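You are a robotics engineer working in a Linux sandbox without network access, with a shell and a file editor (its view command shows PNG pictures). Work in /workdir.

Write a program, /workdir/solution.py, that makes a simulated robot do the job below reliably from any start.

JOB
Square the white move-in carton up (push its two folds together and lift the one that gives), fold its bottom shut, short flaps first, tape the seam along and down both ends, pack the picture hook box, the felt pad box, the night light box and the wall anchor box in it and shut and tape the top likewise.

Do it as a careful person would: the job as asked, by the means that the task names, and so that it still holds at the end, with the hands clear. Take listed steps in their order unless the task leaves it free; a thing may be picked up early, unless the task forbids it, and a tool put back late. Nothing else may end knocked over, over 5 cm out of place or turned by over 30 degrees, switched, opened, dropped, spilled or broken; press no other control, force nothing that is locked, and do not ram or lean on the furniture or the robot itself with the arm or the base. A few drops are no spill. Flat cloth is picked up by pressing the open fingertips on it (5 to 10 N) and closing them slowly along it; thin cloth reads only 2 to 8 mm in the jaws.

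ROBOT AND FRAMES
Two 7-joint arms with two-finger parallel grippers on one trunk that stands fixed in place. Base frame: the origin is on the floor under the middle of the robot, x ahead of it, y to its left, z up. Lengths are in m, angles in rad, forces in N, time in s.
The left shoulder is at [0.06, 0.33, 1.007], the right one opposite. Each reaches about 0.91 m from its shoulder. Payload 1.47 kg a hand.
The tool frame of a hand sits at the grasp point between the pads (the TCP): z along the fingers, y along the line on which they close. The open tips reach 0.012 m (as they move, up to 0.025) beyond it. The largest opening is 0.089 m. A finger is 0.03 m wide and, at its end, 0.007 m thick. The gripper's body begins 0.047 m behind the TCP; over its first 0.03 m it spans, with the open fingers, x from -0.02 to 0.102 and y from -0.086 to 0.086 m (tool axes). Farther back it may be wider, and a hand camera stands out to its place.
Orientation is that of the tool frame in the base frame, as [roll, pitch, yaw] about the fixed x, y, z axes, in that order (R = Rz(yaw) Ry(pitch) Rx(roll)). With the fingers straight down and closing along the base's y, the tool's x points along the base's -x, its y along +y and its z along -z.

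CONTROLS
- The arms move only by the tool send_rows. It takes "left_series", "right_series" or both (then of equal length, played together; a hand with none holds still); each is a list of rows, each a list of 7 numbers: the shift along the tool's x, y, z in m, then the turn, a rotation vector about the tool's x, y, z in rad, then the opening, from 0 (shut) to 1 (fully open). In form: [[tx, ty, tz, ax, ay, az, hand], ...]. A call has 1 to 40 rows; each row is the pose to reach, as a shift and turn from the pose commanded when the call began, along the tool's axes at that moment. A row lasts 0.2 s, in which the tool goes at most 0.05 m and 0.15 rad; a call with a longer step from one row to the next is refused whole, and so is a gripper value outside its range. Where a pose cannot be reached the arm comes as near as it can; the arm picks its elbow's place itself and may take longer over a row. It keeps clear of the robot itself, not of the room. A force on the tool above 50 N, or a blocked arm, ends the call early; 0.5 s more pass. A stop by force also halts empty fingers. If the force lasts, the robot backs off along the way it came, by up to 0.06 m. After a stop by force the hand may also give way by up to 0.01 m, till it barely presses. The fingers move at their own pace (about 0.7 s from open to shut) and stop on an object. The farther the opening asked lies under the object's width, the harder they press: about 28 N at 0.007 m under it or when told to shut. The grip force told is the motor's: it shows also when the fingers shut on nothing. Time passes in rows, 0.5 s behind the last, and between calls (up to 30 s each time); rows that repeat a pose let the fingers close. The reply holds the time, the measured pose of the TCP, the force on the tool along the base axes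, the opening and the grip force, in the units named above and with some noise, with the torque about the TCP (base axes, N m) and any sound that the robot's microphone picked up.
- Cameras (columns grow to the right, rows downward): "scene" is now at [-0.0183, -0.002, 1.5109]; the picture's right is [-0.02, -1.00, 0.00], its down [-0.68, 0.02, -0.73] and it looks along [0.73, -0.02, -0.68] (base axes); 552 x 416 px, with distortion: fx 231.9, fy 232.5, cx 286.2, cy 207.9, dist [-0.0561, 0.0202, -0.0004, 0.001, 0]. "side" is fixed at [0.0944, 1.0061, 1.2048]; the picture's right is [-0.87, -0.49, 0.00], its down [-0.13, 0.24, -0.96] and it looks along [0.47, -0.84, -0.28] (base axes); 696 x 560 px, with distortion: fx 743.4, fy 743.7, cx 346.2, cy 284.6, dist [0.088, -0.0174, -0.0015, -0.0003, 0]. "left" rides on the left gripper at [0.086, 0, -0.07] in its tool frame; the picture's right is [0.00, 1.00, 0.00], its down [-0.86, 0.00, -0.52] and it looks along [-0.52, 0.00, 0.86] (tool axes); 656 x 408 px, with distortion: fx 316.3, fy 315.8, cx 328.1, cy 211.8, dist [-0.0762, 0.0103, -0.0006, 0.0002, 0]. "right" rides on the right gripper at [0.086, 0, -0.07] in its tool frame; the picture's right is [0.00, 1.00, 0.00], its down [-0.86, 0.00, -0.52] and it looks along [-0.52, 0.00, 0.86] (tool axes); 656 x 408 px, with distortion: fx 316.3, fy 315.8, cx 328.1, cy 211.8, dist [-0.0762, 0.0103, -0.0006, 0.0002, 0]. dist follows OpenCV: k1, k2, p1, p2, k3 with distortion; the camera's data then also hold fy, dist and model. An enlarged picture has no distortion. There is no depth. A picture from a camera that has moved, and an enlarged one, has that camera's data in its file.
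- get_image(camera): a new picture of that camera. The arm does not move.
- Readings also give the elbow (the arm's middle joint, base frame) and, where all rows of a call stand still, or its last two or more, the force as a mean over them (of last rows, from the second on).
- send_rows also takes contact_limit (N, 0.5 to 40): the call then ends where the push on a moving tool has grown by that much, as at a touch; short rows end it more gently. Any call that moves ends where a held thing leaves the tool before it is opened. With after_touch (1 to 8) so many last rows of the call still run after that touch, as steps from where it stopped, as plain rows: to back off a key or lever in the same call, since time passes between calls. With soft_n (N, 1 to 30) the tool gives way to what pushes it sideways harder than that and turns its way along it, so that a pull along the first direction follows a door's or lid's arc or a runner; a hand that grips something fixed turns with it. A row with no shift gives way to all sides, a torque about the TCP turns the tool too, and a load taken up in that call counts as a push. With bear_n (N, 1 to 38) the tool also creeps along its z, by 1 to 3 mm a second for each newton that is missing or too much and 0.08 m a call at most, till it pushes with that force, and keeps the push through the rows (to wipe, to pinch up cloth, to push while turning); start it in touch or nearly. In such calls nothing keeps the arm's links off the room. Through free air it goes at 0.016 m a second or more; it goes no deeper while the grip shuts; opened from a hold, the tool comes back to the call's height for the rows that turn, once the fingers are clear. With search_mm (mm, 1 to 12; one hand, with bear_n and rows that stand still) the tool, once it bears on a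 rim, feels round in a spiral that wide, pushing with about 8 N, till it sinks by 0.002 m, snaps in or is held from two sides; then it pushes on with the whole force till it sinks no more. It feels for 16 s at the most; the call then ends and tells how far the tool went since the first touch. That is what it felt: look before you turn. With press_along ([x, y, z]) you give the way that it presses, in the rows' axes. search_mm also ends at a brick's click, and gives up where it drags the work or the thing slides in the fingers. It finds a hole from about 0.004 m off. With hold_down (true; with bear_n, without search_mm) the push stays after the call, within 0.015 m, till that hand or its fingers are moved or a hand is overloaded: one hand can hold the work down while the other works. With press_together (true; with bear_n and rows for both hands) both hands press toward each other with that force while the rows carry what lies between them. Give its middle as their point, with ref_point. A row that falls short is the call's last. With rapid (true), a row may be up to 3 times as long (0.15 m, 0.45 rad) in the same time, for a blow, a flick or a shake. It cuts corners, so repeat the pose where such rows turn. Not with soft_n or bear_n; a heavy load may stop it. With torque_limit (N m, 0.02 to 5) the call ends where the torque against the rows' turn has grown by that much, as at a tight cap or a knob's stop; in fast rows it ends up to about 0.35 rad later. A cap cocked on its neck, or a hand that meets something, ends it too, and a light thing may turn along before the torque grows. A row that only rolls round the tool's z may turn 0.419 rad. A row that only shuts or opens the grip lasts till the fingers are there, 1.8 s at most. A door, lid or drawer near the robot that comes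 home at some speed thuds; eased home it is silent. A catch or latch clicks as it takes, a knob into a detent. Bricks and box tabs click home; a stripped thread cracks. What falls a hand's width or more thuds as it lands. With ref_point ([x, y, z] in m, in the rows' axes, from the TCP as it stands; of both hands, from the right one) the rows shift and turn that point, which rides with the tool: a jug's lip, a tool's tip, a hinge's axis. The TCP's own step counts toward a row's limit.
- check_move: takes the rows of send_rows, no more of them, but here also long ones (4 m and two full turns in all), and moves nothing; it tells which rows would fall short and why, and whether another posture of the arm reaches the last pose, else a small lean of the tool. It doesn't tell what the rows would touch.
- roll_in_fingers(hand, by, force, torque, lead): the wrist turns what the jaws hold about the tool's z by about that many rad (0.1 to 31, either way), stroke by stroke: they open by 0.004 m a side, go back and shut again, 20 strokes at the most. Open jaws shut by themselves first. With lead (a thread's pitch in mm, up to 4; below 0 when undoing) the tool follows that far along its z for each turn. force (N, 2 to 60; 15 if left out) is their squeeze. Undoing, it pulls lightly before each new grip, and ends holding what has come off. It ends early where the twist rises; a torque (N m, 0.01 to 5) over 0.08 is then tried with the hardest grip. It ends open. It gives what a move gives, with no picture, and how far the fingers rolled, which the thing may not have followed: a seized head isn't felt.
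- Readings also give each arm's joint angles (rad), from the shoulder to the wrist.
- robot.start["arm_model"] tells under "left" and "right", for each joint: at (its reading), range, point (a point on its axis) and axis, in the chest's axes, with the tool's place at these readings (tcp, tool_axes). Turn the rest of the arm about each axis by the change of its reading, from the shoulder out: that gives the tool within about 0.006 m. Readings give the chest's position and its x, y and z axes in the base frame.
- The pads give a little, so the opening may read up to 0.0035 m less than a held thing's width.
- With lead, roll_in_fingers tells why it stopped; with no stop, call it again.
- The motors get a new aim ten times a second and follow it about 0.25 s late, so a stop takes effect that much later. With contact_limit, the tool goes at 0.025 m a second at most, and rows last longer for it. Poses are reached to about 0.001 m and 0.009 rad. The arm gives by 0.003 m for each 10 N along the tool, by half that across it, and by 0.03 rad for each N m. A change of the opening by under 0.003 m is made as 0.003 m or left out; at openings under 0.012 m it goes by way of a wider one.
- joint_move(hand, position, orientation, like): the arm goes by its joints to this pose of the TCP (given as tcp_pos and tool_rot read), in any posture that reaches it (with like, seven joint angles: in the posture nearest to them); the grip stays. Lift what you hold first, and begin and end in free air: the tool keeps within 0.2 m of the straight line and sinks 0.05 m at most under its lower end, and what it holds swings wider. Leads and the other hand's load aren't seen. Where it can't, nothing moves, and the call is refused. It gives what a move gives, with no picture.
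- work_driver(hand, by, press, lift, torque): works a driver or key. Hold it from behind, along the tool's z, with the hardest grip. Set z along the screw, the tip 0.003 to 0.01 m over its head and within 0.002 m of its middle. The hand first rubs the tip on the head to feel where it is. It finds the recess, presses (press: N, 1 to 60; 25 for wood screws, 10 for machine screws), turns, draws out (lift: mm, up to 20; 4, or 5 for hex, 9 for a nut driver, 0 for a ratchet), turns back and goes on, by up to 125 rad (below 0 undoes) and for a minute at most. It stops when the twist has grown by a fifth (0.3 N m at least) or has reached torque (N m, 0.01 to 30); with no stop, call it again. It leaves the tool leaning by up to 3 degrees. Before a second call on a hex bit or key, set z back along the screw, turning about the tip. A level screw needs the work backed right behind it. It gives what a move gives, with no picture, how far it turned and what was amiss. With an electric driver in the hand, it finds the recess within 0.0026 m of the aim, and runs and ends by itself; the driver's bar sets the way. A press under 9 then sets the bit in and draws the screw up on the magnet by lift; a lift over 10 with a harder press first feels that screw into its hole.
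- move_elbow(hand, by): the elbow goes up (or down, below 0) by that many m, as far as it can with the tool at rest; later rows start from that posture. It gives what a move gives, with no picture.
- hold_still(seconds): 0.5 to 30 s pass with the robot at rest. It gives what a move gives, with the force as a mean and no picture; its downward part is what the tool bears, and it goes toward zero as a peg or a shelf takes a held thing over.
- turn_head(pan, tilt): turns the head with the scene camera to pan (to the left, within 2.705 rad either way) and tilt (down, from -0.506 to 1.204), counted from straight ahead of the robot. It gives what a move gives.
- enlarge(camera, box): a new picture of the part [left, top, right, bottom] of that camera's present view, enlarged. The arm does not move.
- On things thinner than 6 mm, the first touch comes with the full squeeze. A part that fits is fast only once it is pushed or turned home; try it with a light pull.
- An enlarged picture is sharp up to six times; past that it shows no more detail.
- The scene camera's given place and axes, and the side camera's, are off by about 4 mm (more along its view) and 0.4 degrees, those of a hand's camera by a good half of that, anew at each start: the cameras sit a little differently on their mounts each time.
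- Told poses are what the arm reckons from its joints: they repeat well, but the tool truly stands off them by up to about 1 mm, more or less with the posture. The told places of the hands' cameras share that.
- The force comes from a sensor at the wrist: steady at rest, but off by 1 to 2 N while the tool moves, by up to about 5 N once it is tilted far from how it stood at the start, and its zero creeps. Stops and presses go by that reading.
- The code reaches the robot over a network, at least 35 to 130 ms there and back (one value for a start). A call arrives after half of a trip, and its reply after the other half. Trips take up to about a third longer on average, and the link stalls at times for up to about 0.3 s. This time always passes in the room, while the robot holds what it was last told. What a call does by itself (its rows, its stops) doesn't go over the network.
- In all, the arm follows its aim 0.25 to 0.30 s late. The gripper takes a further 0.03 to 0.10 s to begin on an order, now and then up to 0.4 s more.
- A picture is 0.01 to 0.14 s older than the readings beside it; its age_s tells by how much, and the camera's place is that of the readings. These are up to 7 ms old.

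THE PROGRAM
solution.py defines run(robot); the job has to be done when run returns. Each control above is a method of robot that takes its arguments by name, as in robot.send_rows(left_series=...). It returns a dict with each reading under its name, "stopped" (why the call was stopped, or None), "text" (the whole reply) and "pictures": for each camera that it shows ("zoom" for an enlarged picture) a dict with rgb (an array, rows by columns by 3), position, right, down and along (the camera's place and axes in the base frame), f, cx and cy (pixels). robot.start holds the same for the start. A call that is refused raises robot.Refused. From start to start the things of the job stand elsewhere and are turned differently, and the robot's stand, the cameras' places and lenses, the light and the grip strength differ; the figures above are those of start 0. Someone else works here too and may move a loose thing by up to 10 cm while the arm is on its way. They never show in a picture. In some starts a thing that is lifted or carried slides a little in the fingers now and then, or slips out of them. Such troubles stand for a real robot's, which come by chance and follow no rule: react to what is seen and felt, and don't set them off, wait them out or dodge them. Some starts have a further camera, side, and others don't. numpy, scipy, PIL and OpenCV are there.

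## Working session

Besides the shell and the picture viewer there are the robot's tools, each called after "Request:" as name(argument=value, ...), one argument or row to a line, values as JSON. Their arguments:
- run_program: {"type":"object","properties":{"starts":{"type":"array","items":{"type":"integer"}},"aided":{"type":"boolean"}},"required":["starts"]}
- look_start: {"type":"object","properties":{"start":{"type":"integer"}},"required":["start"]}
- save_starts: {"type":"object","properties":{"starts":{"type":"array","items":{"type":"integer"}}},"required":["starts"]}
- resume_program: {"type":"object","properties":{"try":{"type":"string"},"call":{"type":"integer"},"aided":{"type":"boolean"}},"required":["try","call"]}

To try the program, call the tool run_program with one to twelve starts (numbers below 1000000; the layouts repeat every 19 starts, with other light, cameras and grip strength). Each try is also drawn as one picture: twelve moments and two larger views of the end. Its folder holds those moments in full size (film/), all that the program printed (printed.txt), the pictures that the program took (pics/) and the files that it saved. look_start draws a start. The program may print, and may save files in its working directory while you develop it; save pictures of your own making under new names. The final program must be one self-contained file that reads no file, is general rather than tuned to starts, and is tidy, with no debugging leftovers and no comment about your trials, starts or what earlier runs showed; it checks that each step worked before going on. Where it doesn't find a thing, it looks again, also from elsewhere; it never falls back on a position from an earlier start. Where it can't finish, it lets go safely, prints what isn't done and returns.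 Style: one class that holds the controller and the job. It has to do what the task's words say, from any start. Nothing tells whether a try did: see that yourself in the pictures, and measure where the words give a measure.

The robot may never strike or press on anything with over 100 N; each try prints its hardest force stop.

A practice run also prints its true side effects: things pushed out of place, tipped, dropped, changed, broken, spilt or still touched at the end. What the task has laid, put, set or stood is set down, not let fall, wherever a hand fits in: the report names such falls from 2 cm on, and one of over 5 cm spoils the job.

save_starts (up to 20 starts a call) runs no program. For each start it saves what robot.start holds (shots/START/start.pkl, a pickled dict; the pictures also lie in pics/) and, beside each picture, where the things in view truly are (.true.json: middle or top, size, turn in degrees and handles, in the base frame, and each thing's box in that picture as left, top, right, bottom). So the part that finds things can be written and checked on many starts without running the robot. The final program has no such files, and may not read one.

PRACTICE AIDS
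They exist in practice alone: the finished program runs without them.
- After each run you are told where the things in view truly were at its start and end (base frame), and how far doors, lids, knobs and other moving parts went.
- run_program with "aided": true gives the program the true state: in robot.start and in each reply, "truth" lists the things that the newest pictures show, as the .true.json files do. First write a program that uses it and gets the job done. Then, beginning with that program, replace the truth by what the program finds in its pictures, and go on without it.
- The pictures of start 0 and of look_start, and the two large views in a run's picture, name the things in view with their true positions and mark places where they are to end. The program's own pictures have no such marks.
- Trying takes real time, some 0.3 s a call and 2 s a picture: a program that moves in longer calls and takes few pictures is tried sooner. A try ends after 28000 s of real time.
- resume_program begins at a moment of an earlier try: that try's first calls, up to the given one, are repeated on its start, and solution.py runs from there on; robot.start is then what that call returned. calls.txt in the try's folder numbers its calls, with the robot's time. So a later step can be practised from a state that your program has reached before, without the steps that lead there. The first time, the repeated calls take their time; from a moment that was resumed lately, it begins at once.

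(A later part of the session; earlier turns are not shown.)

```bash
cd /workdir && sed -n 1,370p src/d_job.py
```

```text
    # Squaring the carton up

    def survey(self):
        self.park(*HANDS, height=1.0)
        self.call("turn_head", pan=-0.12, tilt=0.87)
        self.look_around()
        self.carton = self.calibrate(self.find_flat())
        self.gun = self.find_gun()
        self.gun_hold = upright_hold(self.gun)
        self.map_table(self.carton)

    def calibrate(self, flat):
        """Correct the scene camera by the hand camera's nearer view of the flat carton."""
        for _ in range(3):
            self.travel({"right": Pose(point(flat, z=0.98) - 0.05 * AHEAD, leaning(-AHEAD, 20, AHEAD), OPEN)}, 1.0)
            near, seen = fit_edges(self.picture("get_image", camera="right"), FLAT_EDGES, flat, 0.035, 4)
            self.park("right", height=1.0)
            before, flat = flat, self.fit_flat(flat)
            if seen > 0.6 and apart(flat, before) < 0.004:
                self.correct_sight(point(flat, z=FLAT_TOP), point(near, z=FLAT_TOP))
                return near
        raise Trouble("the cameras do not agree on the flat carton")

    def hover(self, stances, height, find):
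        """Look at the carton, bring the hands to their stances over it and see that it is still there."""
        before, loaded = None, {hand: self.aim[hand] for hand in HANDS if self.held[hand]}
        for _ in range(4):
            self.park(*(hand for hand in HANDS if hand not in loaded), height=height)
            place = find()
            self.travel(stances(place), height)
            if self.stays_put() or (before and apart(before, place) < 0.004):
                return place
            before = place
            if loaded:
                self.travel(loaded, height)
        raise Trouble("the carton does not stay in its place")

    @staticmethod
    def squaring_hands(flat):
        """The hand that stops the one fold and the hand that lifts the other."""
        return HANDS if sin(flat.yaw) < 0 else HANDS[::-1]

    @staticmethod
    def stopping(flat, angle, squeeze):
        """Shut fingers against the fold that stays down; they lean away as the wall comes up."""
        way = heading(flat.yaw)
        lean, rise = np.interp(angle, [45, 75, 100], [15, 42, 50]), np.interp(angle, [45, 80, 100], [0, 0.032, 0.045])
        edge = point(flat, -FLAT[0] / 2, z=TABLE + CARD + rise) - 0.02 * crosswise(flat)
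        edge += way * (squeeze + rise * math.tan(math.radians(90 - max(angle, 45))))
        return tips_at(edge - 0.007 * (way * cos(lean) + UP * sin(lean)), leaning(-way, lean, crosswise(flat)))

    @staticmethod
    def lifting(flat, angle, squeeze):
        """Open fingers astride the fold that gives, on its arc."""
        way, gap, lean = heading(flat.yaw), 0.05, 20
        fold = point(flat, (LENGTH - WIDTH) / 2 + WIDTH * cos(angle), z=TABLE + CARD + WIDTH * sin(angle))
        drop = np.interp(angle, [25, 70, 85, 100], [-0.0008, 0.0135, 0.0135, 0.017])
        slope = min(sin(lean) / cos(lean), cos(angle) / sin(angle))
        edge = fold - 0.02 * crosswise(flat) - UP * drop + way * (CARD * sin(angle) - max(drop, 0.0) * slope)
        edge -= squeeze * (way * cos(min(angle, 45)) + UP * sin(min(angle, 45)) * (angle > 10))
        return tips_at(edge - (way * cos(lean) - UP * sin(lean)) * gap / 2, leaning(way, lean, crosswise(flat)), gap)

    @staticmethod
    def dragging(flat, height):
        return tips_at(point(flat, z=FLAT_TOP + height), leaning(-crosswise(flat), 8, crosswise(flat)), OPEN)

    def flat_spot(self, flat):
        """Where the flat carton leaves room for a hand at each fold."""
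        stop, lifter = self.squaring_hands(flat)
        body = patch(-FLAT[0] / 2, FLAT[0] / 2, -FLAT[1] / 2, FLAT[1] / 2)
        near = 0.02 * np.sign(sin(flat.yaw))
        zones = np.vstack([body, patch(-FLAT[0] / 2 - 0.04, -FLAT[0] / 2, -FLAT[1] / 2, FLAT[1] / 2),
                           patch(FLAT[0] / 2, FLAT[0] / 2 + 0.065, near - 0.02, near + 0.02)])

        def poses(place):
            return [(stop, self.stopping(place, 2, -0.015)), (lifter, self.lifting(place, 2, -0.015)),
                    (lifter, self.lifting(place, 110, 0.0)), (lifter, self.lifting(place, 133, 0.0)),
                    *self.clamp(self.lying(place), LENGTH, TABLE + 0.1, 60 if stop == "left" else -30).items()]

        foot = patch(-FLAT[0] / 2 - 0.02, 0.1, -0.05, 0.05)
        return self.best_spot(flat, [flat.yaw], zones, foot, poses, body)

    def make_room(self):
        """Press on the flat carton and slide it clear of its neighbours."""
        for _ in range(5):
            spot = self.flat_spot(self.carton)
            if apart(self.carton, spot) < 0.012:
                return
            self.travel({"right": self.dragging(self.carton, 0.1)}, 0.95)
            flat = self.fit_flat(self.carton)
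            if apart(flat, self.carton) < 0.02:
                self.go("right", self.dragging(flat, 0.015))
                self.tare("right")
                if not self.touch("right", -0.03 * UP):
                    raise Trouble("the flat carton is not under the hand")
                self.hold_down("right", 7.0, give=0.0004)
                self.nudge("right", point(spot) - point(flat))
                self.nudge("right", 0.02 * UP)
                flat = flat._replace(x=spot.x, y=spot.y)
            self.park("right", height=0.95)
            self.carton = self.fit_flat(flat)
        raise Trouble("the flat carton does not slide clear")

    def square_up(self):
        """Square the carton, and again from where it has sunk to if it does not stay up."""
        for _ in range(4):
            angle = self.find_tube()
            if angle > 70:
                self.bottom_near = self.squaring_hands(self.carton)[0] == "left"
                return
            if angle == 2:
                self.carton = self.fit_flat(self.carton)
                self.make_room()
            self.lift_fold(self.carton, angle)
        raise Trouble("the carton does not stay square")

    def lift_fold(self, flat, start):
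        """Push the folds together, lift the one that gives and bend the creases past square."""
        stop, lifter = self.squaring_hands(flat)
        way = heading(flat.yaw)
        stances = {stop: self.stopping(flat, 2, -0.014), lifter: self.lifting(flat, 2, -0.014)}
        self.travel({hand: shifted(pose, 0.17 * UP) for hand, pose in stances.items()}, 0.96)
        if start == 2 and apart(self.fit_flat(flat), flat) > 0.008:
            raise Trouble("the flat carton has been moved")
        self.move({hand: [shifted(pose, 0.008 * UP)] for hand, pose in stances.items()})
        self.tare(*HANDS)
        errors = {}
        for hand, pose in stances.items():
            self.touch(hand, -0.022 * UP)
            error = self.pose(hand).at[2] - touching(TABLE * UP, UP, pose.axes, pose.gap).at[2]
            errors[hand] = UP * error * (abs(error) < 0.003)
            self.nudge(hand, 0.003 * UP)

        def play(steps, speed):
            """Steps are the lifter's angle, the stop's angle and the squeeze; returns the push on the fold."""
            self.move({stop: [shifted(self.stopping(flat, at, squeeze), errors[stop]) for _, at, squeeze in steps],
                       lifter: [shifted(self.lifting(flat, at, squeeze), errors[lifter]) for at, _, squeeze in steps]}, speed)
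            return -self.force(lifter) @ way

        angle = max(start, 30)
        play([(start, start, squeeze) for squeeze in (-0.014, 0.0, 0.007)], SLOW)
        push = play([(at, at, 0.007) for at in np.linspace(start, angle, 15)], EASY)
        while start == 2:       # It rises as one plate, under a growing push, until its creases give.
            angle += 5
            before, push = push, play([(angle, min(angle, 45), 0.007)], EASY)
            if push < before + 0.8:
                break
            if push > 32 or angle > 55:
                play([(at, min(at, 45), 0.007) for at in np.linspace(angle, 2, 15)] + [(2, 2, -0.014)], EASY)
                raise Trouble("the fold does not give")
        play([(at, at, np.interp(at, [angle, angle + 15], [0.007, 0.0])) for at in np.linspace(angle, 103, 18)], EASY)
        self.move({stop: [within_reach(stop, shifted(self.aim[stop], (UP - way) * 0.04 * step)) for step in range(1, 7)],
                   lifter: [self.lifting(flat, at, 0.0) for at in (106, 111, 118, 125, 131, 135)]}, EASY)
        self.wait(12)
        self.go(lifter, *(self.lifting(flat, at, 0.0) for at in range(128, 95, -8)),
                shifted(self.lifting(flat, 88, -0.01), 0.04 * UP), speed=EASY)
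        self.nudge(lifter, 0.06 * UP + 0.12 * way, FAST)

    # Turning it over

    @staticmethod
    def lying(flat, angle=90):
        """The middle of the squared carton, with its yaw from left to right."""
        return Place(*point(flat, (cos(angle) - 1) * WIDTH / 2)[:2], wrap(flat.yaw + 90, 180) - 90)

    @staticmethod
    def clamp(place, span, z, pitch, squeeze=0.0):
        """The hands on two opposite walls: the left is a pivot, the right's two fingers do the turning."""
        way = heading(place.yaw)
        wrist = UP * cos(pitch) - heading(place.yaw + 90) * sin(pitch)
        pivot, turner = leaning(-way, 28, -way), frame(-way * sin(26) - wrist * cos(26), way)
        middle, half = point(place, z=z), (span + 2 * CARD) / 2 - squeeze
        return {"left": tips_at(middle - way * half + 0.012 * pivot[:, 0], pivot),
                "right": tips_at(middle + way * half + 0.012 * turner[:, 0], turner, 0.06)}

    def roll(self, find, end, span, heights, pitches):
        """Clamp the carton between the hands, lift it, give it a quarter turn and set it down."""
        def play(steps, speed):
            poses = [self.clamp(place, span, z, pitch, squeeze) for place, z, pitch, squeeze in steps]
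            self.move({hand: [pose[hand] for pose in poses] for hand in HANDS}, speed)

        def clamped():
            return min(abs(self.force(hand) @ heading(start.yaw)) for hand in HANDS) > 4.0

        (low, high, rest), (first, last) = heights, pitches
        start = self.hover(lambda place: self.clamp(place, span, low + 0.17, np.clip(first, 0, 45), -0.035), low + 0.19, find)
        self.move({hand: [within_reach(hand, pose)] for hand, pose in self.clamp(start, span, low + 0.1, first, -0.03).items()})
        play([(start, low, first, -0.025)], FAST)
        self.tare(*HANDS)
        play([(start, low, first, 0.008)], 0.006)
        if not clamped():
            raise Trouble("the carton is not between the hands")
        play([(start, high, first, 0.008)] + [(between(start, end, share), high, first + (last - first) * share, 0.008)
                                              for share in np.linspace(0, 1, 10)[1:]], 0.02)
        if not clamped():
            raise Trouble("the carton has left the hands")
        play([(end, rest + 0.01, last, 0.008)], EASY)
        play([(end, rest, last, 0.008), (end, rest, last, -0.004), (end, rest, last, -0.025)], SLOW)
        above = self.clamp(end, span, rest + 0.17, np.clip(last, 0, 45), -0.04)
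        self.move({hand: [shifted(self.aim[hand], 0.03 * UP), within_reach(hand, above[hand])] for hand in HANDS})

    def work_spot(self, middle):
        """Where both hands can shut and tape the carton whose walls have their middle at this height."""
        def poses(place):
            top = middle + HEIGHT / 2
            needed = [("left", self.holding_strip(place, top)), ("left", self.holding_seam(place, top)),
                      ("left", self.folding_long("left", place, middle, 85)),
                      ("right", self.taping(place, 0.15, top + 0.03, 0)), ("right", self.taping(place, -0.135, top, NEAR_LEAN)),
                      *self.clamp(place._replace(yaw=place.yaw - 90), WIDTH, middle, -30).items()]
            if middle == UPRIGHT:
                return needed + [("left", self.packing(place, box, *step)) for box in BOXES[:2] for step in ((0.0,), (0.175, 12))]
            return needed + [("left", self.beside_long("left", place, middle)),
                             *((hand, self.folding_short(hand, place, middle, angle)) for hand in HANDS for angle in (0, 110))]

        foot = patch(-LENGTH / 2, LENGTH / 2, -WIDTH / 2, WIDTH / 2)
        hands = (patch(-0.08, 0.08, 0.0, WIDTH / 2 + 0.055) if middle == UPRIGHT
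                 else patch(-0.03, 0.03, -WIDTH / 2 - 0.055, WIDTH / 2 + 0.055))
        zones = np.vstack([foot, hands, patch(0.0, LENGTH / 2 + 0.09, -0.03, 0.03)])
        gun = joined(self.taping(Place(0.0, 0.0, 0.0), -0.135, middle + HEIGHT / 2, NEAR_LEAN), inverse(self.gun_hold))
        return self.best_spot(Place(0.58, -0.16, -14), range(-22, 3, 4), zones, foot * 0.85, poses,
                              butt=gun.at + gun.axes @ GUN_BUTT)

    @staticmethod
    def pinching(hand, place, middle, depth, gap, angle=0.0):
        """A hand astride the rim of the long flap on its side, which is bent outward by this angle."""
        way, outward = heading(place.yaw), heading(place.yaw + 90) * SIDES[hand]
        flap, skew = UP * cos(angle) + outward * sin(angle), 0.45 if hand == "left" else 0.0
        hinge = point(place, z=middle + HEIGHT / 2) + outward * WIDTH / 2
        return tips_at(hinge + flap * (FLAP - depth), frame(way * skew - flap, way), gap)

    def stand_up(self):
        """Roll the squared carton onto its top flaps."""
        def find():
            angle = self.find_tube()
            return self.lying(self.carton, angle)

        def poses(place):
            return [*self.clamp(place, LENGTH, ON_FLAPS + 0.035, 30 - first).items(),
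                    ("right", self.pinching("right", place, ON_FLAPS, 0.0, 0.0))]

        spot, first = self.work_spot(ON_FLAPS), 60 if self.bottom_near else -30
        zones = np.array([heading(angle) * 0.135 for angle in range(0, 360, 15)])
        foot = patch(-LENGTH / 2, LENGTH / 2, -WIDTH / 2, WIDTH / 2)
        end = self.best_spot(spot._replace(yaw=-80), range(-100, -69, 5), zones, foot, poses)
        self.roll(find, end, LENGTH, (TABLE + (WIDTH + CARD) / 2, 0.902, ON_FLAPS), (first, 30 - first))
        self.carton = end

    def swing_round(self):
        """Take the carton by a flap and slide it round until its seam points at the robot."""
        def pinching(place, depth, gap):
            return self.pinching("right", place, ON_FLAPS, depth, gap)

        spot = self.work_spot(ON_FLAPS)
        for _ in range(3):
            start = self.hover(lambda place: {"right": pinching(place, -0.03, 0.04)}, 1.05, self.find_open_tube)
            self.go("right", pinching(start, -0.02, 0.04), pinching(start, 0.025, 0.04), speed=EASY)
            if self.grip("right", 0.0) > 0.002:
                self.go("right", *(pinching(between(start, spot, share), 0.025, 0.0)
                                   for share in np.linspace(0, 1, 9)[1:]), speed=0.008, turn=0.05)
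                self.carton = spot
            self.grip("right", 0.03)
            self.nudge("right", 0.06 * UP)
            self.park("right")
            self.find_open_tube()
            if apart(self.carton, spot) < 0.02 and abs(self.carton.yaw - spot.yaw) < 5:
                return
        raise Trouble("the carton does not slide round")

    def turn_upright(self):
        """Two quarter turns, by way of standing on an end."""
        def find():
            self.find_shape({self.middle: standing(ON_FLAPS, SHUT) if self.middle == ON_FLAPS else ENDWISE})
            return self.carton._replace(yaw=self.carton.yaw - 90)

        spot = self.work_spot(UPRIGHT)
        for low, high, rest in ((ON_FLAPS, 0.92, ON_END), (ON_END, 0.878, UPRIGHT)):
            if self.middle == low:
                self.roll(find, spot._replace(yaw=spot.yaw - 90), WIDTH, (low, high, rest), (60, -30))
                self.middle, self.carton = rest, spot

    # Folding the flaps

    @staticmethod
    def on_flap(hinge, outward, angle, radius, off, axes, side=1):
        """Shut fingers on the outer face (side -1: the inner) of a flap that is folded in by this angle."""
        normal = (outward * cos(angle) + UP * sin(angle)) * side
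        return touching(hinge + radius * (UP * cos(angle) - outward * sin(angle)) + normal * (CARD / 2 + off),
                        normal, axes)

    def folding_short(self, hand, place, middle, angle, radius=0.05, off=0.0):
        """The right hand takes the far short flap, the left hand the near one."""
        sign, leans = (1, [-0.25, 0.03, 0.03]) if hand == "right" else (-1, [0.35, 0.35, 0.1])
        lean = np.interp(angle, [20, 80, 150], leans)
        outward = heading(place.yaw) * sign
        axes = frame(-UP - outward * lean + heading(place.yaw + 90) * sign * 0.13, outward)
        hinge = point(place, sign * LENGTH / 2, 0.0, middle + SHORT_HINGE)
        return self.on_flap(hinge, outward, angle, radius, off, axes)

    def folding_long(self, hand, place, middle, angle, radius=0.05, off=0.0, along=0.0):
        lean, back = (26.5, 0.4) if hand == "left" else (np.clip(12 - angle, 26.5, 45), 0.0)
        outward = heading(place.yaw + 90) * SIDES[hand]
        hinge = point(place, along, SIDES[hand] * WIDTH / 2, middle + HEIGHT / 2)
        axes = frame(-UP * cos(lean) - outward * sin(lean) + back * heading(place.yaw), outward)
        return self.on_flap(hinge, outward, angle, radius, off, axes)

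    def beside_long(self, hand, place, middle, height=0.0):
        """A hand outside the long flap on its side, however far that is spread."""
        step = (0, 0.03, 0.075) if middle == ON_FLAPS else (SPREAD[hand], 0.1 if hand == "right" else 0.07, 0.01)
        return shifted(self.folding_long(hand, place, middle, *step), height * UP)

    @staticmethod
    def holding_short(place, along, z, gap=OPEN):
        """The right hand with its fingertips in line with the seam, out of the left long flap's way."""
        outward = heading(place.yaw - 90)
        return touching(point(place, along, -0.038, z), UP, leaning(outward, 12, outward), gap)

    @staticmethod
    def holding_seam(place, z):
        """Open jaws with a fingertip on each long flap, near the end where the tape comes last."""
        way = heading(place.yaw)
        return touching(point(place, -0.05, 0.0, z), UP, leaning(-way, 28, way), 0.06)

    @staticmethod
    def holding_strip(place, z):
        """Shut fingers on the left long flap, out of the gun's way."""
        return touching(point(place, -0.02, 0.058, z), UP, leaning(heading(place.yaw + 90), 35, heading(place.yaw)))

    def fold_short_flaps(self):
        """Bend the bottom's short flaps in turn; the idle hand keeps the carton from sliding."""
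        def poses(hand, *steps):
            return [self.folding_short(hand, self.carton, ON_FLAPS, *step) for step in steps]

        self.hover(lambda place: {hand: self.folding_short(hand, place, ON_FLAPS, 0, 0.11, 0.014) for hand in HANDS},
                   ON_FLAPS + 0.18, lambda: self.find_carton(ON_FLAPS, ALL_UP, LONG_UP, shears=(-8, -4, 0, 4, 8)))
        for hand, idle in (HANDS[::-1], HANDS):
            self.move({hand: poses(hand, (0, 0.055, 0.014)), idle: poses(idle, (0, -0.008, 0.014))}, 0.02)
            self.tare(hand)
            self.move({hand: poses(hand, (0, 0.055)), idle: poses(idle, (0, -0.008))}, SLOW)
            self.go(hand, *poses(hand, *((angle, 0.052) for angle in np.linspace(10, 110, 11))), speed=0.008)
            self.dwell(hand, 6)
            self.go(hand, *poses(hand, *((angle,) for angle in np.linspace(110, 45, 5)), (25, 0.06, 0.01)), speed=EASY)
            self.move({hand: poses(hand, (0, 0.055, 0.014)), idle: poses(idle, (0, -0.008, 0.014))}, 0.02)
        self.move({hand: [within_reach(hand, poses(hand, (0, 0.11, 0.014))[0])] for hand in HANDS})

    def dwell(self, hand, seconds):
        """Hold a flap bent until its crease has set."""
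        self.wait(seconds)
        if np.linalg.norm(self.force(hand)) < 1.0:
            raise Trouble("a flap has slipped from under the finger")

    def crease_short_flaps(self):
        """Press both short flaps so far into the empty carton that they spring back no higher than its rim."""
        def play(steps, speed):
            self.move({hand: [self.folding_short(hand, self.carton, ON_FLAPS, *step) for step in steps]
                       for hand in HANDS}, speed)

        self.hover(lambda place: {hand: self.folding_short(hand, place, ON_FLAPS, 0, 0.11, 0.014) for hand in HANDS},
                   ON_FLAPS + 0.16, lambda: self.find_carton(ON_FLAPS, LONG_UP))
        play([(20, 0.1), (50, 0.052)], 0.02)
        play([(angle, 0.052) for angle in np.linspace(60, 156, 10)], 0.008)
        self.wait(10)
        play([(angle,) for angle in np.linspace(156, 70, 6)] + [(20, 0.1)], EASY)

    def pin_short_flaps(self):
        """Fold the top's near flap, then the far one with jaws so wide that they end up holding both down."""
        def near(place, angle, radius=0.046, off=0.0):
            outward = -heading(place.yaw)
            hinge = point(place, -LENGTH / 2, 0.028, UPRIGHT + SHORT_HINGE)
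            return self.on_flap(hinge, outward, angle, radius, off, leaning(outward, np.interp(angle, [0, 65], [18, 38]), outward))
```

```bash
cd /workdir && sed -n 371,730p src/d_job.py
```

```text
        def far(angle, radius=0.064, off=0.0):
            off += CARD / 2
            return self.holding_short(place, (LENGTH - OPEN) / 2 - radius * sin(angle) + off * cos(angle),
                                      UPRIGHT + SHORT_HINGE + radius * cos(angle) + off * sin(angle))

        stack = FLOOR + BOXES[0].height + BOXES[2].height
        place = self.hover(lambda place: {"left": shifted(near(place, 0, 0.11, 0.03), 0.06 * heading(place.yaw + 90)),
                                          "right": self.holding_short(place, 0.05, UPRIGHT + 0.17, 0.0)},
                           UPRIGHT + 0.2, lambda: self.find_carton(UPRIGHT, SHORT_UP, (None, 55, None, 0), (None, 55, None, 55)))
        self.tare(*HANDS)
        if self.flaps[1] == 0:
            self.go("right", self.holding_short(place, 0.05, stack + 0.015, 0.0), speed=0.025)
            self.go("right", self.holding_short(place, 0.05, stack + 0.002, 0.0), speed=SLOW)
            self.hold_down("right", 10.0, 0.0004)
        self.go("left", near(place, 0, 0.055, 0.02), speed=0.02)
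        self.go("left", *(near(place, angle) for angle in range(0, 101, 10)), speed=0.008)
        self.press("left", -UP, 11.0, 0.018)
        self.go("right", self.holding_short(place, 0.05, UPRIGHT + 0.15, 0.0), far(0, 0.1, 0.014), speed=0.03)
        self.grip("right", OPEN)
        self.go("right", far(0, 0.064, 0.014), speed=EASY)
        self.go("right", *(far(angle) for angle in range(0, 97, 8)), speed=0.008)
        self.hold_down("right", 13.0, 0.0006, 0.035)
        self.go("left", near(place, 70, 0.046, 0.02), near(place, 0, 0.11, 0.03), speed=0.02)
        self.travel({"left": shifted(self.beside_long("left", place, UPRIGHT, 0.11), 0.1 * heading(place.yaw + 150))}, 1.0)
        self.go("left", self.beside_long("left", place, UPRIGHT, 0.08))

    def fold_long_flap(self, hand, along):
        def poses(*angles):
            return [self.folding_long(hand, self.carton, self.middle, angle, np.interp(angle, [0, 45], [0.062, 0.048]), 0.0, along)
                    for angle in angles]

        self.go(hand, self.beside_long(hand, self.carton, self.middle))
        self.tare(hand)
        self.go(hand, *poses(*range(SPREAD[hand], 0, 10) if self.middle == UPRIGHT else (), 0), speed=EASY)
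        for angles in ((10, 20), (30, 40), (55, 70, 85, 95)):
            self.go(hand, *poses(*angles), speed=0.008)
            if np.linalg.norm(self.force(hand)) > 22:
                raise Trouble("a long flap catches on the short ones")

    def fold_long_flaps(self):
        """Fold the long flaps over the short ones and end with the left hand on both."""
        middle, top = self.middle, self.middle + HEIGHT / 2 + CARD / 2
        if middle == UPRIGHT and not self.top_folded:
            self.pin_short_flaps()
        else:
            self.hover(lambda place: {hand: self.beside_long(hand, place, middle, 0.11) for hand in HANDS}, middle + 0.18,
                       lambda: self.find_carton(middle, LONG_UP, AJAR, SHUT))
        place = self.carton
        if middle == ON_FLAPS:
            self.go("right", self.folding_long("right", place, middle, 0, -0.008, 0.03))
            self.go("right", self.folding_long("right", place, middle, 0, -0.008), speed=0.008)
        self.fold_long_flap("left", 0.0)
        self.hold_down("left", 18.0)
        if middle == UPRIGHT:
            self.top_folded = True
            self.nudge("right", 0.1 * UP, 0.02)
            self.go("right", self.beside_long("right", place, middle, 0.12))
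        self.fold_long_flap("right", 0.05)
        self.go("left", self.folding_long("left", place, middle, 50, 0.06, 0.04), speed=EASY)
        self.travel({"left": self.holding_seam(place, top + 0.075)}, top + 0.1)
        self.tare("left")
        self.go("left", self.holding_seam(place, top + 0.003), speed=0.008)
        self.hold_down("left", 12.0)
        self.go("right", self.folding_long("right", place, middle, 60, 0.05, 0.05, 0.05), self.beside_long("right", place, middle, 0.13))
        self.hold_down("left", 16.0)

    # Packing

    def spread_long_flaps(self):
        """Bend the long flaps outward so that a hand fits in; each holds the carton down for the other."""
        def pinch(depth, gap, angle=0.0):
            return self.pinching("left", self.carton, UPRIGHT, depth, gap, angle)

        def push(angle, radius=0.052, off=0.0):
            outward = heading(self.carton.yaw - 90)
            hinge = point(self.carton, 0.0, -WIDTH / 2, UPRIGHT + HEIGHT / 2)
            return self.on_flap(hinge, outward, -angle, radius, off, leaning(outward, 5 + angle / 8, outward), side=-1)

        self.hover(lambda place: {"left": within_reach("left", pinch(-0.03, 0.04)),
                                  "right": shifted(push(0, 0.12), heading(place.yaw - 90) * 0.1)},
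                   0.98, lambda: self.find_carton(UPRIGHT, ALL_UP, SHORT_UP))
        self.go("left", pinch(-0.02, 0.04), pinch(0.035, 0.04), speed=EASY)
        if self.grip("left", 0.0) < 0.002:
            raise Trouble("the left long flap is not in the jaws")
        self.go("right", push(0, 0.11, 0.012), push(0, 0.055, 0.012), speed=0.02)
        self.tare("right")
        self.go("right", *(push(angle) for angle in np.linspace(0, 112, 13)), speed=0.008)
        self.go("left", *(pinch(0.035, 0.0, angle) for angle in range(10, 61, 10)), speed=EASY, turn=0.07)
        self.dwell("right", 5)
        self.go("left", *(pinch(0.035, 0.0, angle) for angle in (45, 30, 18)), speed=EASY, turn=0.07)
        self.go("right", *(push(angle) for angle in range(100, 39, -15)), push(30, 0.06, 0.01), push(20, 0.11), speed=EASY)
        self.grip("left", 0.03)
        self.go("left", pinch(-0.03, 0.03, 18), speed=0.02)
        self.park(*HANDS, height=0.98)

    @staticmethod
    def box_hold(box, turn=0, pitch=BOX_PITCH):
        """The hand on a box, seen from the middle of its underside; turned by 90, it takes the ends."""
        span = box.length if turn % 180 else box.width
        return touching(UP * max(0.003, box.height - 0.026), UP, leaning(-heading(turn), pitch, heading(turn)), span)

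    def packing(self, place, box, height, lean=None):
        """The left hand with a box so high above its place in the carton, as it rests on its near edge."""
        index = BOXES.index(box)
        along, least = STACKS[index % 2]
        lean = max(least, lean or 0)
        axes = frame(UP * cos(lean) - heading(place.yaw) * sin(lean), heading(place.yaw - 90))
        edge = point(place, along, -0.02, FLOOR + sum(under.height for under in BOXES[index % 2:index:2]) + height)
        return joined(Pose(edge + axes[:, 1] * box.width / 2, axes), self.box_hold(box))._replace(gap=None)

    def choose_hold(self, box, place):
        """The hand, turn and pitch to take a box with: those for packing if there is reach and room."""
        def spare(choice):
            pose = joined(lying_pose(place, BOARD), self.box_hold(box, *choice[1:]))
            return min(spare_reach(choice[0], pose), spare_room(self.carton, pose))

        for hands, turns, pitch in ((["left"], (0, 180), BOX_PITCH), (HANDS, (0, 180), 35),
                                    (HANDS, (0, 90, 180, 270), 35), (HANDS, (0, 90, 180, 270), 50)):
            best = max(((hand, turn, pitch) for hand in hands for turn in turns), key=spare)
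            if spare(best) > 0.008:
                return best
        raise Trouble(f"the {box.name} lies out of reach")

    def take_box(self, box):
        """Find a box, look again from above, grip it and lift it; returns the hand and its hold."""
        for _ in range(4):
            guess = place = self.find_box(box)
            hand, turn, pitch = self.choose_hold(box, place)
            hold = self.box_hold(box, turn, pitch)
            wide = hold._replace(gap=min(OPEN, hold.gap + 0.024))

            def above(height):
                pose = joined(lying_pose(place, BOARD), wide)
                return within_reach(hand, shifted(pose, height * unit(UP - pose.axes[:, 2])))

            self.travel({hand: above(0.12)}, 0.98)
            place, seen = self.fit_box(self.picture("get_image", camera=hand), box, guess, 0.018)
            if seen > 0.75:
                self.go(hand, above(0.04))
                self.tare(hand)
                if not self.touch(hand, above(0.0).at - self.aim[hand].at, 4.0):
                    if abs(self.grip(hand, hold.gap - 0.005) - hold.gap) < 0.004:
                        self.held[hand] = box
                        self.correct_sight(point(guess, z=BOARD + box.height), point(place, z=BOARD + box.height))
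                        self.go(hand, *(above(height)._replace(gap=None) for height in (0.04, 0.12)), speed=0.02)
                        return hand, turn, pitch
                self.grip(hand, wide.gap)
                self.go(hand, above(0.12))
            self.park(hand, height=0.98)
        raise Trouble(f"the {box.name} is not to be had")

    def set_down(self, hand, pose):
        """Lower the box that a hand holds until it rests, at about this pose, and open the jaws a little."""
        self.tare(hand)
        blocked = self.send(self.rows({hand: [shifted(pose, 0.012 * UP)]}, 0.005, 0.05), contact_limit=5.0)
        if blocked or not self.touch(hand, -0.035 * UP):
            raise Trouble(f"the {self.held[hand].name} does not come to rest where it should")
        self.held[hand] = None
        self.grip(hand, min(OPEN, self.pose(hand).gap + 0.0095))

    def put_aside(self, hand):
        """Put the box that a hand holds on a free spot from where the left hand can pack it."""
        def poses(place):
            return [(hand, joined(lying_pose(place, TABLE), self.box_grip)),
                    ("left", joined(lying_pose(place, TABLE), self.box_hold(self.held[hand])))]

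        zones = patch(-0.07, 0.07, -0.07, 0.07)
        spot = self.best_spot(Place(0.55, 0.15, -20), range(-80, 41, 20), zones, zones, poses)
        goal = poses(spot)[0][1]._replace(gap=None)
        self.travel({hand: shifted(goal, 0.06 * UP)}, 0.98)
        self.set_down(hand, goal)
        self.nudge(hand, 0.08 * UP)
        self.park(hand, height=0.98)

    def pack(self, box):
        for _ in range(3):
            self.find_carton(UPRIGHT, SHORT_UP)
            self.map_table()
            hand, turn, pitch = self.take_box(box)
            self.box_grip = self.box_hold(box, turn, pitch)
            if pitch == BOX_PITCH:
                break
            self.put_aside(hand)
        else:
            raise Trouble(f"the {box.name} stays out of reach")
        self.go("left", within_reach("left", shifted(self.aim["left"], (0.99 - self.aim["left"].at[2]) * UP)))
        place = self.hover(lambda place: {"left": self.packing(place, box, 0.2, 15)}, 0.99,
                           lambda: self.find_carton(UPRIGHT, SHORT_UP))
        above, inside = (within_reach("left", self.packing(place, box, *step), 0.003) for step in ((0.175, 12), (0.0,)))
        self.go("left", above)
        self.set_down("left", inside)
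        self.nudge("left", 0.04 * UP)
        self.go("left", above, within_reach("left", self.packing(place, box, 0.2, 15)), speed=0.025)
        picture = self.picture("get_image", camera="left")
        self.park("left", height=0.99)
        if not self.lies_inside(picture, box):
            raise Trouble(f"the {box.name} does not lie in the carton")

    def lies_inside(self, picture, box):
        """Whether a picture from above shows the colour of this box within the carton's walls."""
        inside = lattice(np.arange(-0.1, 0.1, 0.003), np.arange(-0.065, 0.065, 0.003), FLOOR + 0.05)
        shown = colours(sample(picture["rgb"], project(picture, placed(self.carton, inside))))[box.label]
        self.note('inside', box.name, shown.sum() * 0.003 ** 2 / (box.length * box.width))
        return shown.sum() * 0.003 ** 2 > 0.15 * box.length * box.width

    # Taping

    def gripping_gun(self, gun, height, gap, tilt=0.0, pitch=0.0):
        turn = Rotation.from_euler("xy", [tilt, pitch], degrees=True).as_matrix()
        tilted = Pose(GUN_RIM - turn @ GUN_RIM + height * UP, turn)
        return joined(joined(lying_pose(gun), tilted), self.gun_hold)._replace(gap=gap)

    def taping(self, place, along, z, lean):
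        """The hand that has the gun's roller here, with the handle leaning toward the near end."""
        axes = frame(heading(place.yaw - 90), heading(place.yaw) * sin(lean) - UP * cos(lean))
        return joined(Pose(point(place, along, 0.0, z) - axes @ ROLLER, axes), self.gun_hold)

    def take_gun(self):
        for _ in range(3):
            above = joined(lying_pose(self.gun, 0.13), on_gun(20))._replace(gap=0.06)
            self.travel({"right": above}, 1.03)
            gun, seen = fit_edges(self.picture("get_image", camera="right"), GUN_EDGES, self.gun, 0.02, 6)
            if seen > 0.5:
                self.gun_hold = self.first_hold = upright_hold(gun)
                self.go("right", self.gripping_gun(gun, 0.035, 0.06))
                self.tare("right")
                if not self.touch("right", -0.035 * UP, 4.0) and abs(self.grip("right", 0.0) - 0.023) < 0.005:
                    if not self.gun_home:
                        self.correct_sight(point(self.gun, z=ROLL_TOP), point(gun, z=ROLL_TOP))
                    self.gun, self.gun_home, self.first_slip = gun, self.gun_home or gun, self.find_slip()
                    self.held["right"] = GUN
                    return
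                self.grip("right", 0.06)
                self.go("right", within_reach("right", above))
            self.park("right")
            self.gun = self.find_gun()
        raise Trouble("the tape gun is not to be had")

    def gun_way(self, place, along, height):
        """The gun's way on the table from a place, and on through the air till it hangs beside the carton.

        It is tilted on the table first: lifted level, it would sag in the jaws.
        """
        nearer = Place(min(place.x, 0.67), max(place.y, -0.55), -35.0)
        beside = Place(*point(self.carton, along - GUN_RIM[0], -0.1 - GUN_RIM[1])[:2], self.carton.yaw)
        low = [self.gripping_gun(between(place, nearer, share), 0.001 * (share > 0), 0.0, tilt)
               for share, tilt in ((0.0, 0), (0.1, 0), (0.7, 0), (0.8, 15), (0.9, 30), (1.0, 45))]
        high = [self.gripping_gun(between(nearer, beside, share), height * min(1.0, 3 * share), 0.0,
                                  min(90, 45 + 75 * share), 90 * share) for share in np.linspace(0, 1, 7)[1:]]
        return low, high

    def put_gun_back(self):
        low, high = self.gun_way(self.gun_home, 0.05, self.middle + 0.11 - TABLE)
        self.go("right", *high[::-1], shifted(low[-1], 0.02 * UP), speed=0.03, turn=0.09)
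        self.held["right"] = None
        self.go("right", *low[::-1], speed=EASY, turn=0.07)
        self.grip("right", 0.06)
        self.go("right", within_reach("right", shifted(self.aim["right"], 0.12 * UP)))
        self.gun = self.gun_home

    def lay_tape(self):
        """Roll the tape up the far wall, along the seam and down the near wall, and cut it.

        Returns the stretches on which no tape was heard to unroll.
        """
        place, way, missed = self.carton, heading(self.carton.yaw), []
        top, end = self.middle + HEIGHT / 2 + CARD / 2, (LENGTH + CARD) / 2 + ROLLER_RADIUS
        foot = top - TAPE_ENDS[self.middle]

        def roll(*steps):
            self.go("right", *(self.taping(place, *step) for step in steps), speed=0.006, turn=0.05)

        def bear(direction, give):
            """Press the roller on; returns where it is aimed for that, along the seam and in height."""
            if not self.press("right", direction, 4.0, 0.035, give):
                raise Trouble("the gun's roller does not meet the carton")
            for _ in range(3):      # A push across the handle pries the jaws, so the force may level off.
                if self.force("right") @ direction < 5.5:
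                    self.nudge("right", direction * 2.5 * give, SLOW)
            gun = joined(self.aim["right"], inverse(self.gun_hold))
            aimed = gun.at + gun.axes @ ROLLER
            return local(place, aimed)[0], aimed[2]

        def listen(stretch):
            if "rip" not in self.sounds:
                missed.append(stretch)
            self.sounds = self.sounds.replace("rip", "")

        def carry(*poses):
            self.go("right", *poses, speed=0.025, turn=0.09)
            if not self.check_hold():
                raise Trouble("the tape gun has slid too far in the hand")

        low, high = self.gun_way(self.gun, end + 0.02, 0.055)
        carry(*low, *high)
        self.hold_down("left", 16.0)
        carry(self.taping(place, end + 0.014, foot, 0))
        roll((end + 0.01, foot, 0))
        self.tare("right")
        self.sounds = ""
        far, _ = bear(-way, 0.0012)
        roll((far, top, 0))
        listen("far wall")
        clear = top + ROLLER_RADIUS + 0.006
        roll((far + 0.004, top + 0.007, 0), (far, clear, 0), (far - 0.012, clear, 0))
        for along in (0.08, 0.03):
            _, height = bear(-UP, 0.0005)
            roll((along, height, 0))
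        listen("seam")
        self.go("left", shifted(self.aim["left"], 0.03 * UP)._replace(gap=0.07), speed=EASY)
        self.go("left", self.holding_strip(place, top + 0.03))
        self.tare("left")
        self.go("left", self.holding_strip(place, top), speed=0.008)
        self.hold_down("left", 16.0)
        self.check_hold()
        roll((0.025, height, 0), (-0.02, height, 15), (-0.075, height - 0.002, NEAR_LEAN))
        _, height = bear(-UP, 0.001)
        near = -end - 0.006
        roll((near + 0.02, height, NEAR_LEAN))
        listen("seam")
        roll((near + 0.008, top + 0.009, NEAR_LEAN), (near, top + 0.004, NEAR_LEAN), (near, top - 0.006, NEAR_LEAN))
        near, _ = bear(way, 0.0008)
        roll((near, foot, NEAR_LEAN))
        listen("near wall")
        self.sounds = ""
        for lean in (50, 46, 43, 40, 37):
            if "snap" not in self.sounds:
                roll((near, foot + 0.008, lean))
        roll((near - 0.025, foot, 50))
        if "snap" not in self.sounds:
            raise Trouble("the tape is not cut")
        self.move({"right": [self.taping(place, near - 0.025, top + 0.04, 40)],
                   "left": [within_reach("left", self.holding_strip(place, top + 0.1))]}, 0.02)
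        self.park("left")
        return missed

    def check_tape(self):
        """Look whether tape lies along the whole seam and down the near wall."""
        place, top = self.find_carton(self.middle, SHUT), self.middle + HEIGHT / 2 + CARD
        spots = [point(place, along, 0.0, top) for along in np.linspace(-0.1, 0.1, 11)]
        spots += [point(place, -LENGTH / 2 - CARD, 0.0, top - drop) for drop in (0.015, 0.025, 0.035)]
        picture = self.look_at(point(place, z=self.middle), 0.2)
        if colours(sample(picture["rgb"], project(picture, spots)))["orange"].mean() < 0.9:
            raise Trouble("the tape does not lie all along the seam")

    def seal(self):
        self.fold_long_flaps()
        self.take_gun()
        self.carton = self.glimpse(standing(self.middle, SHUT), 0.015, 5) or self.carton
        missed = self.lay_tape()
        self.put_gun_back()
        self.park("right")
        if missed:
            raise Trouble(f"no tape has come off on the {missed[0]}")
        self.check_tape()
```

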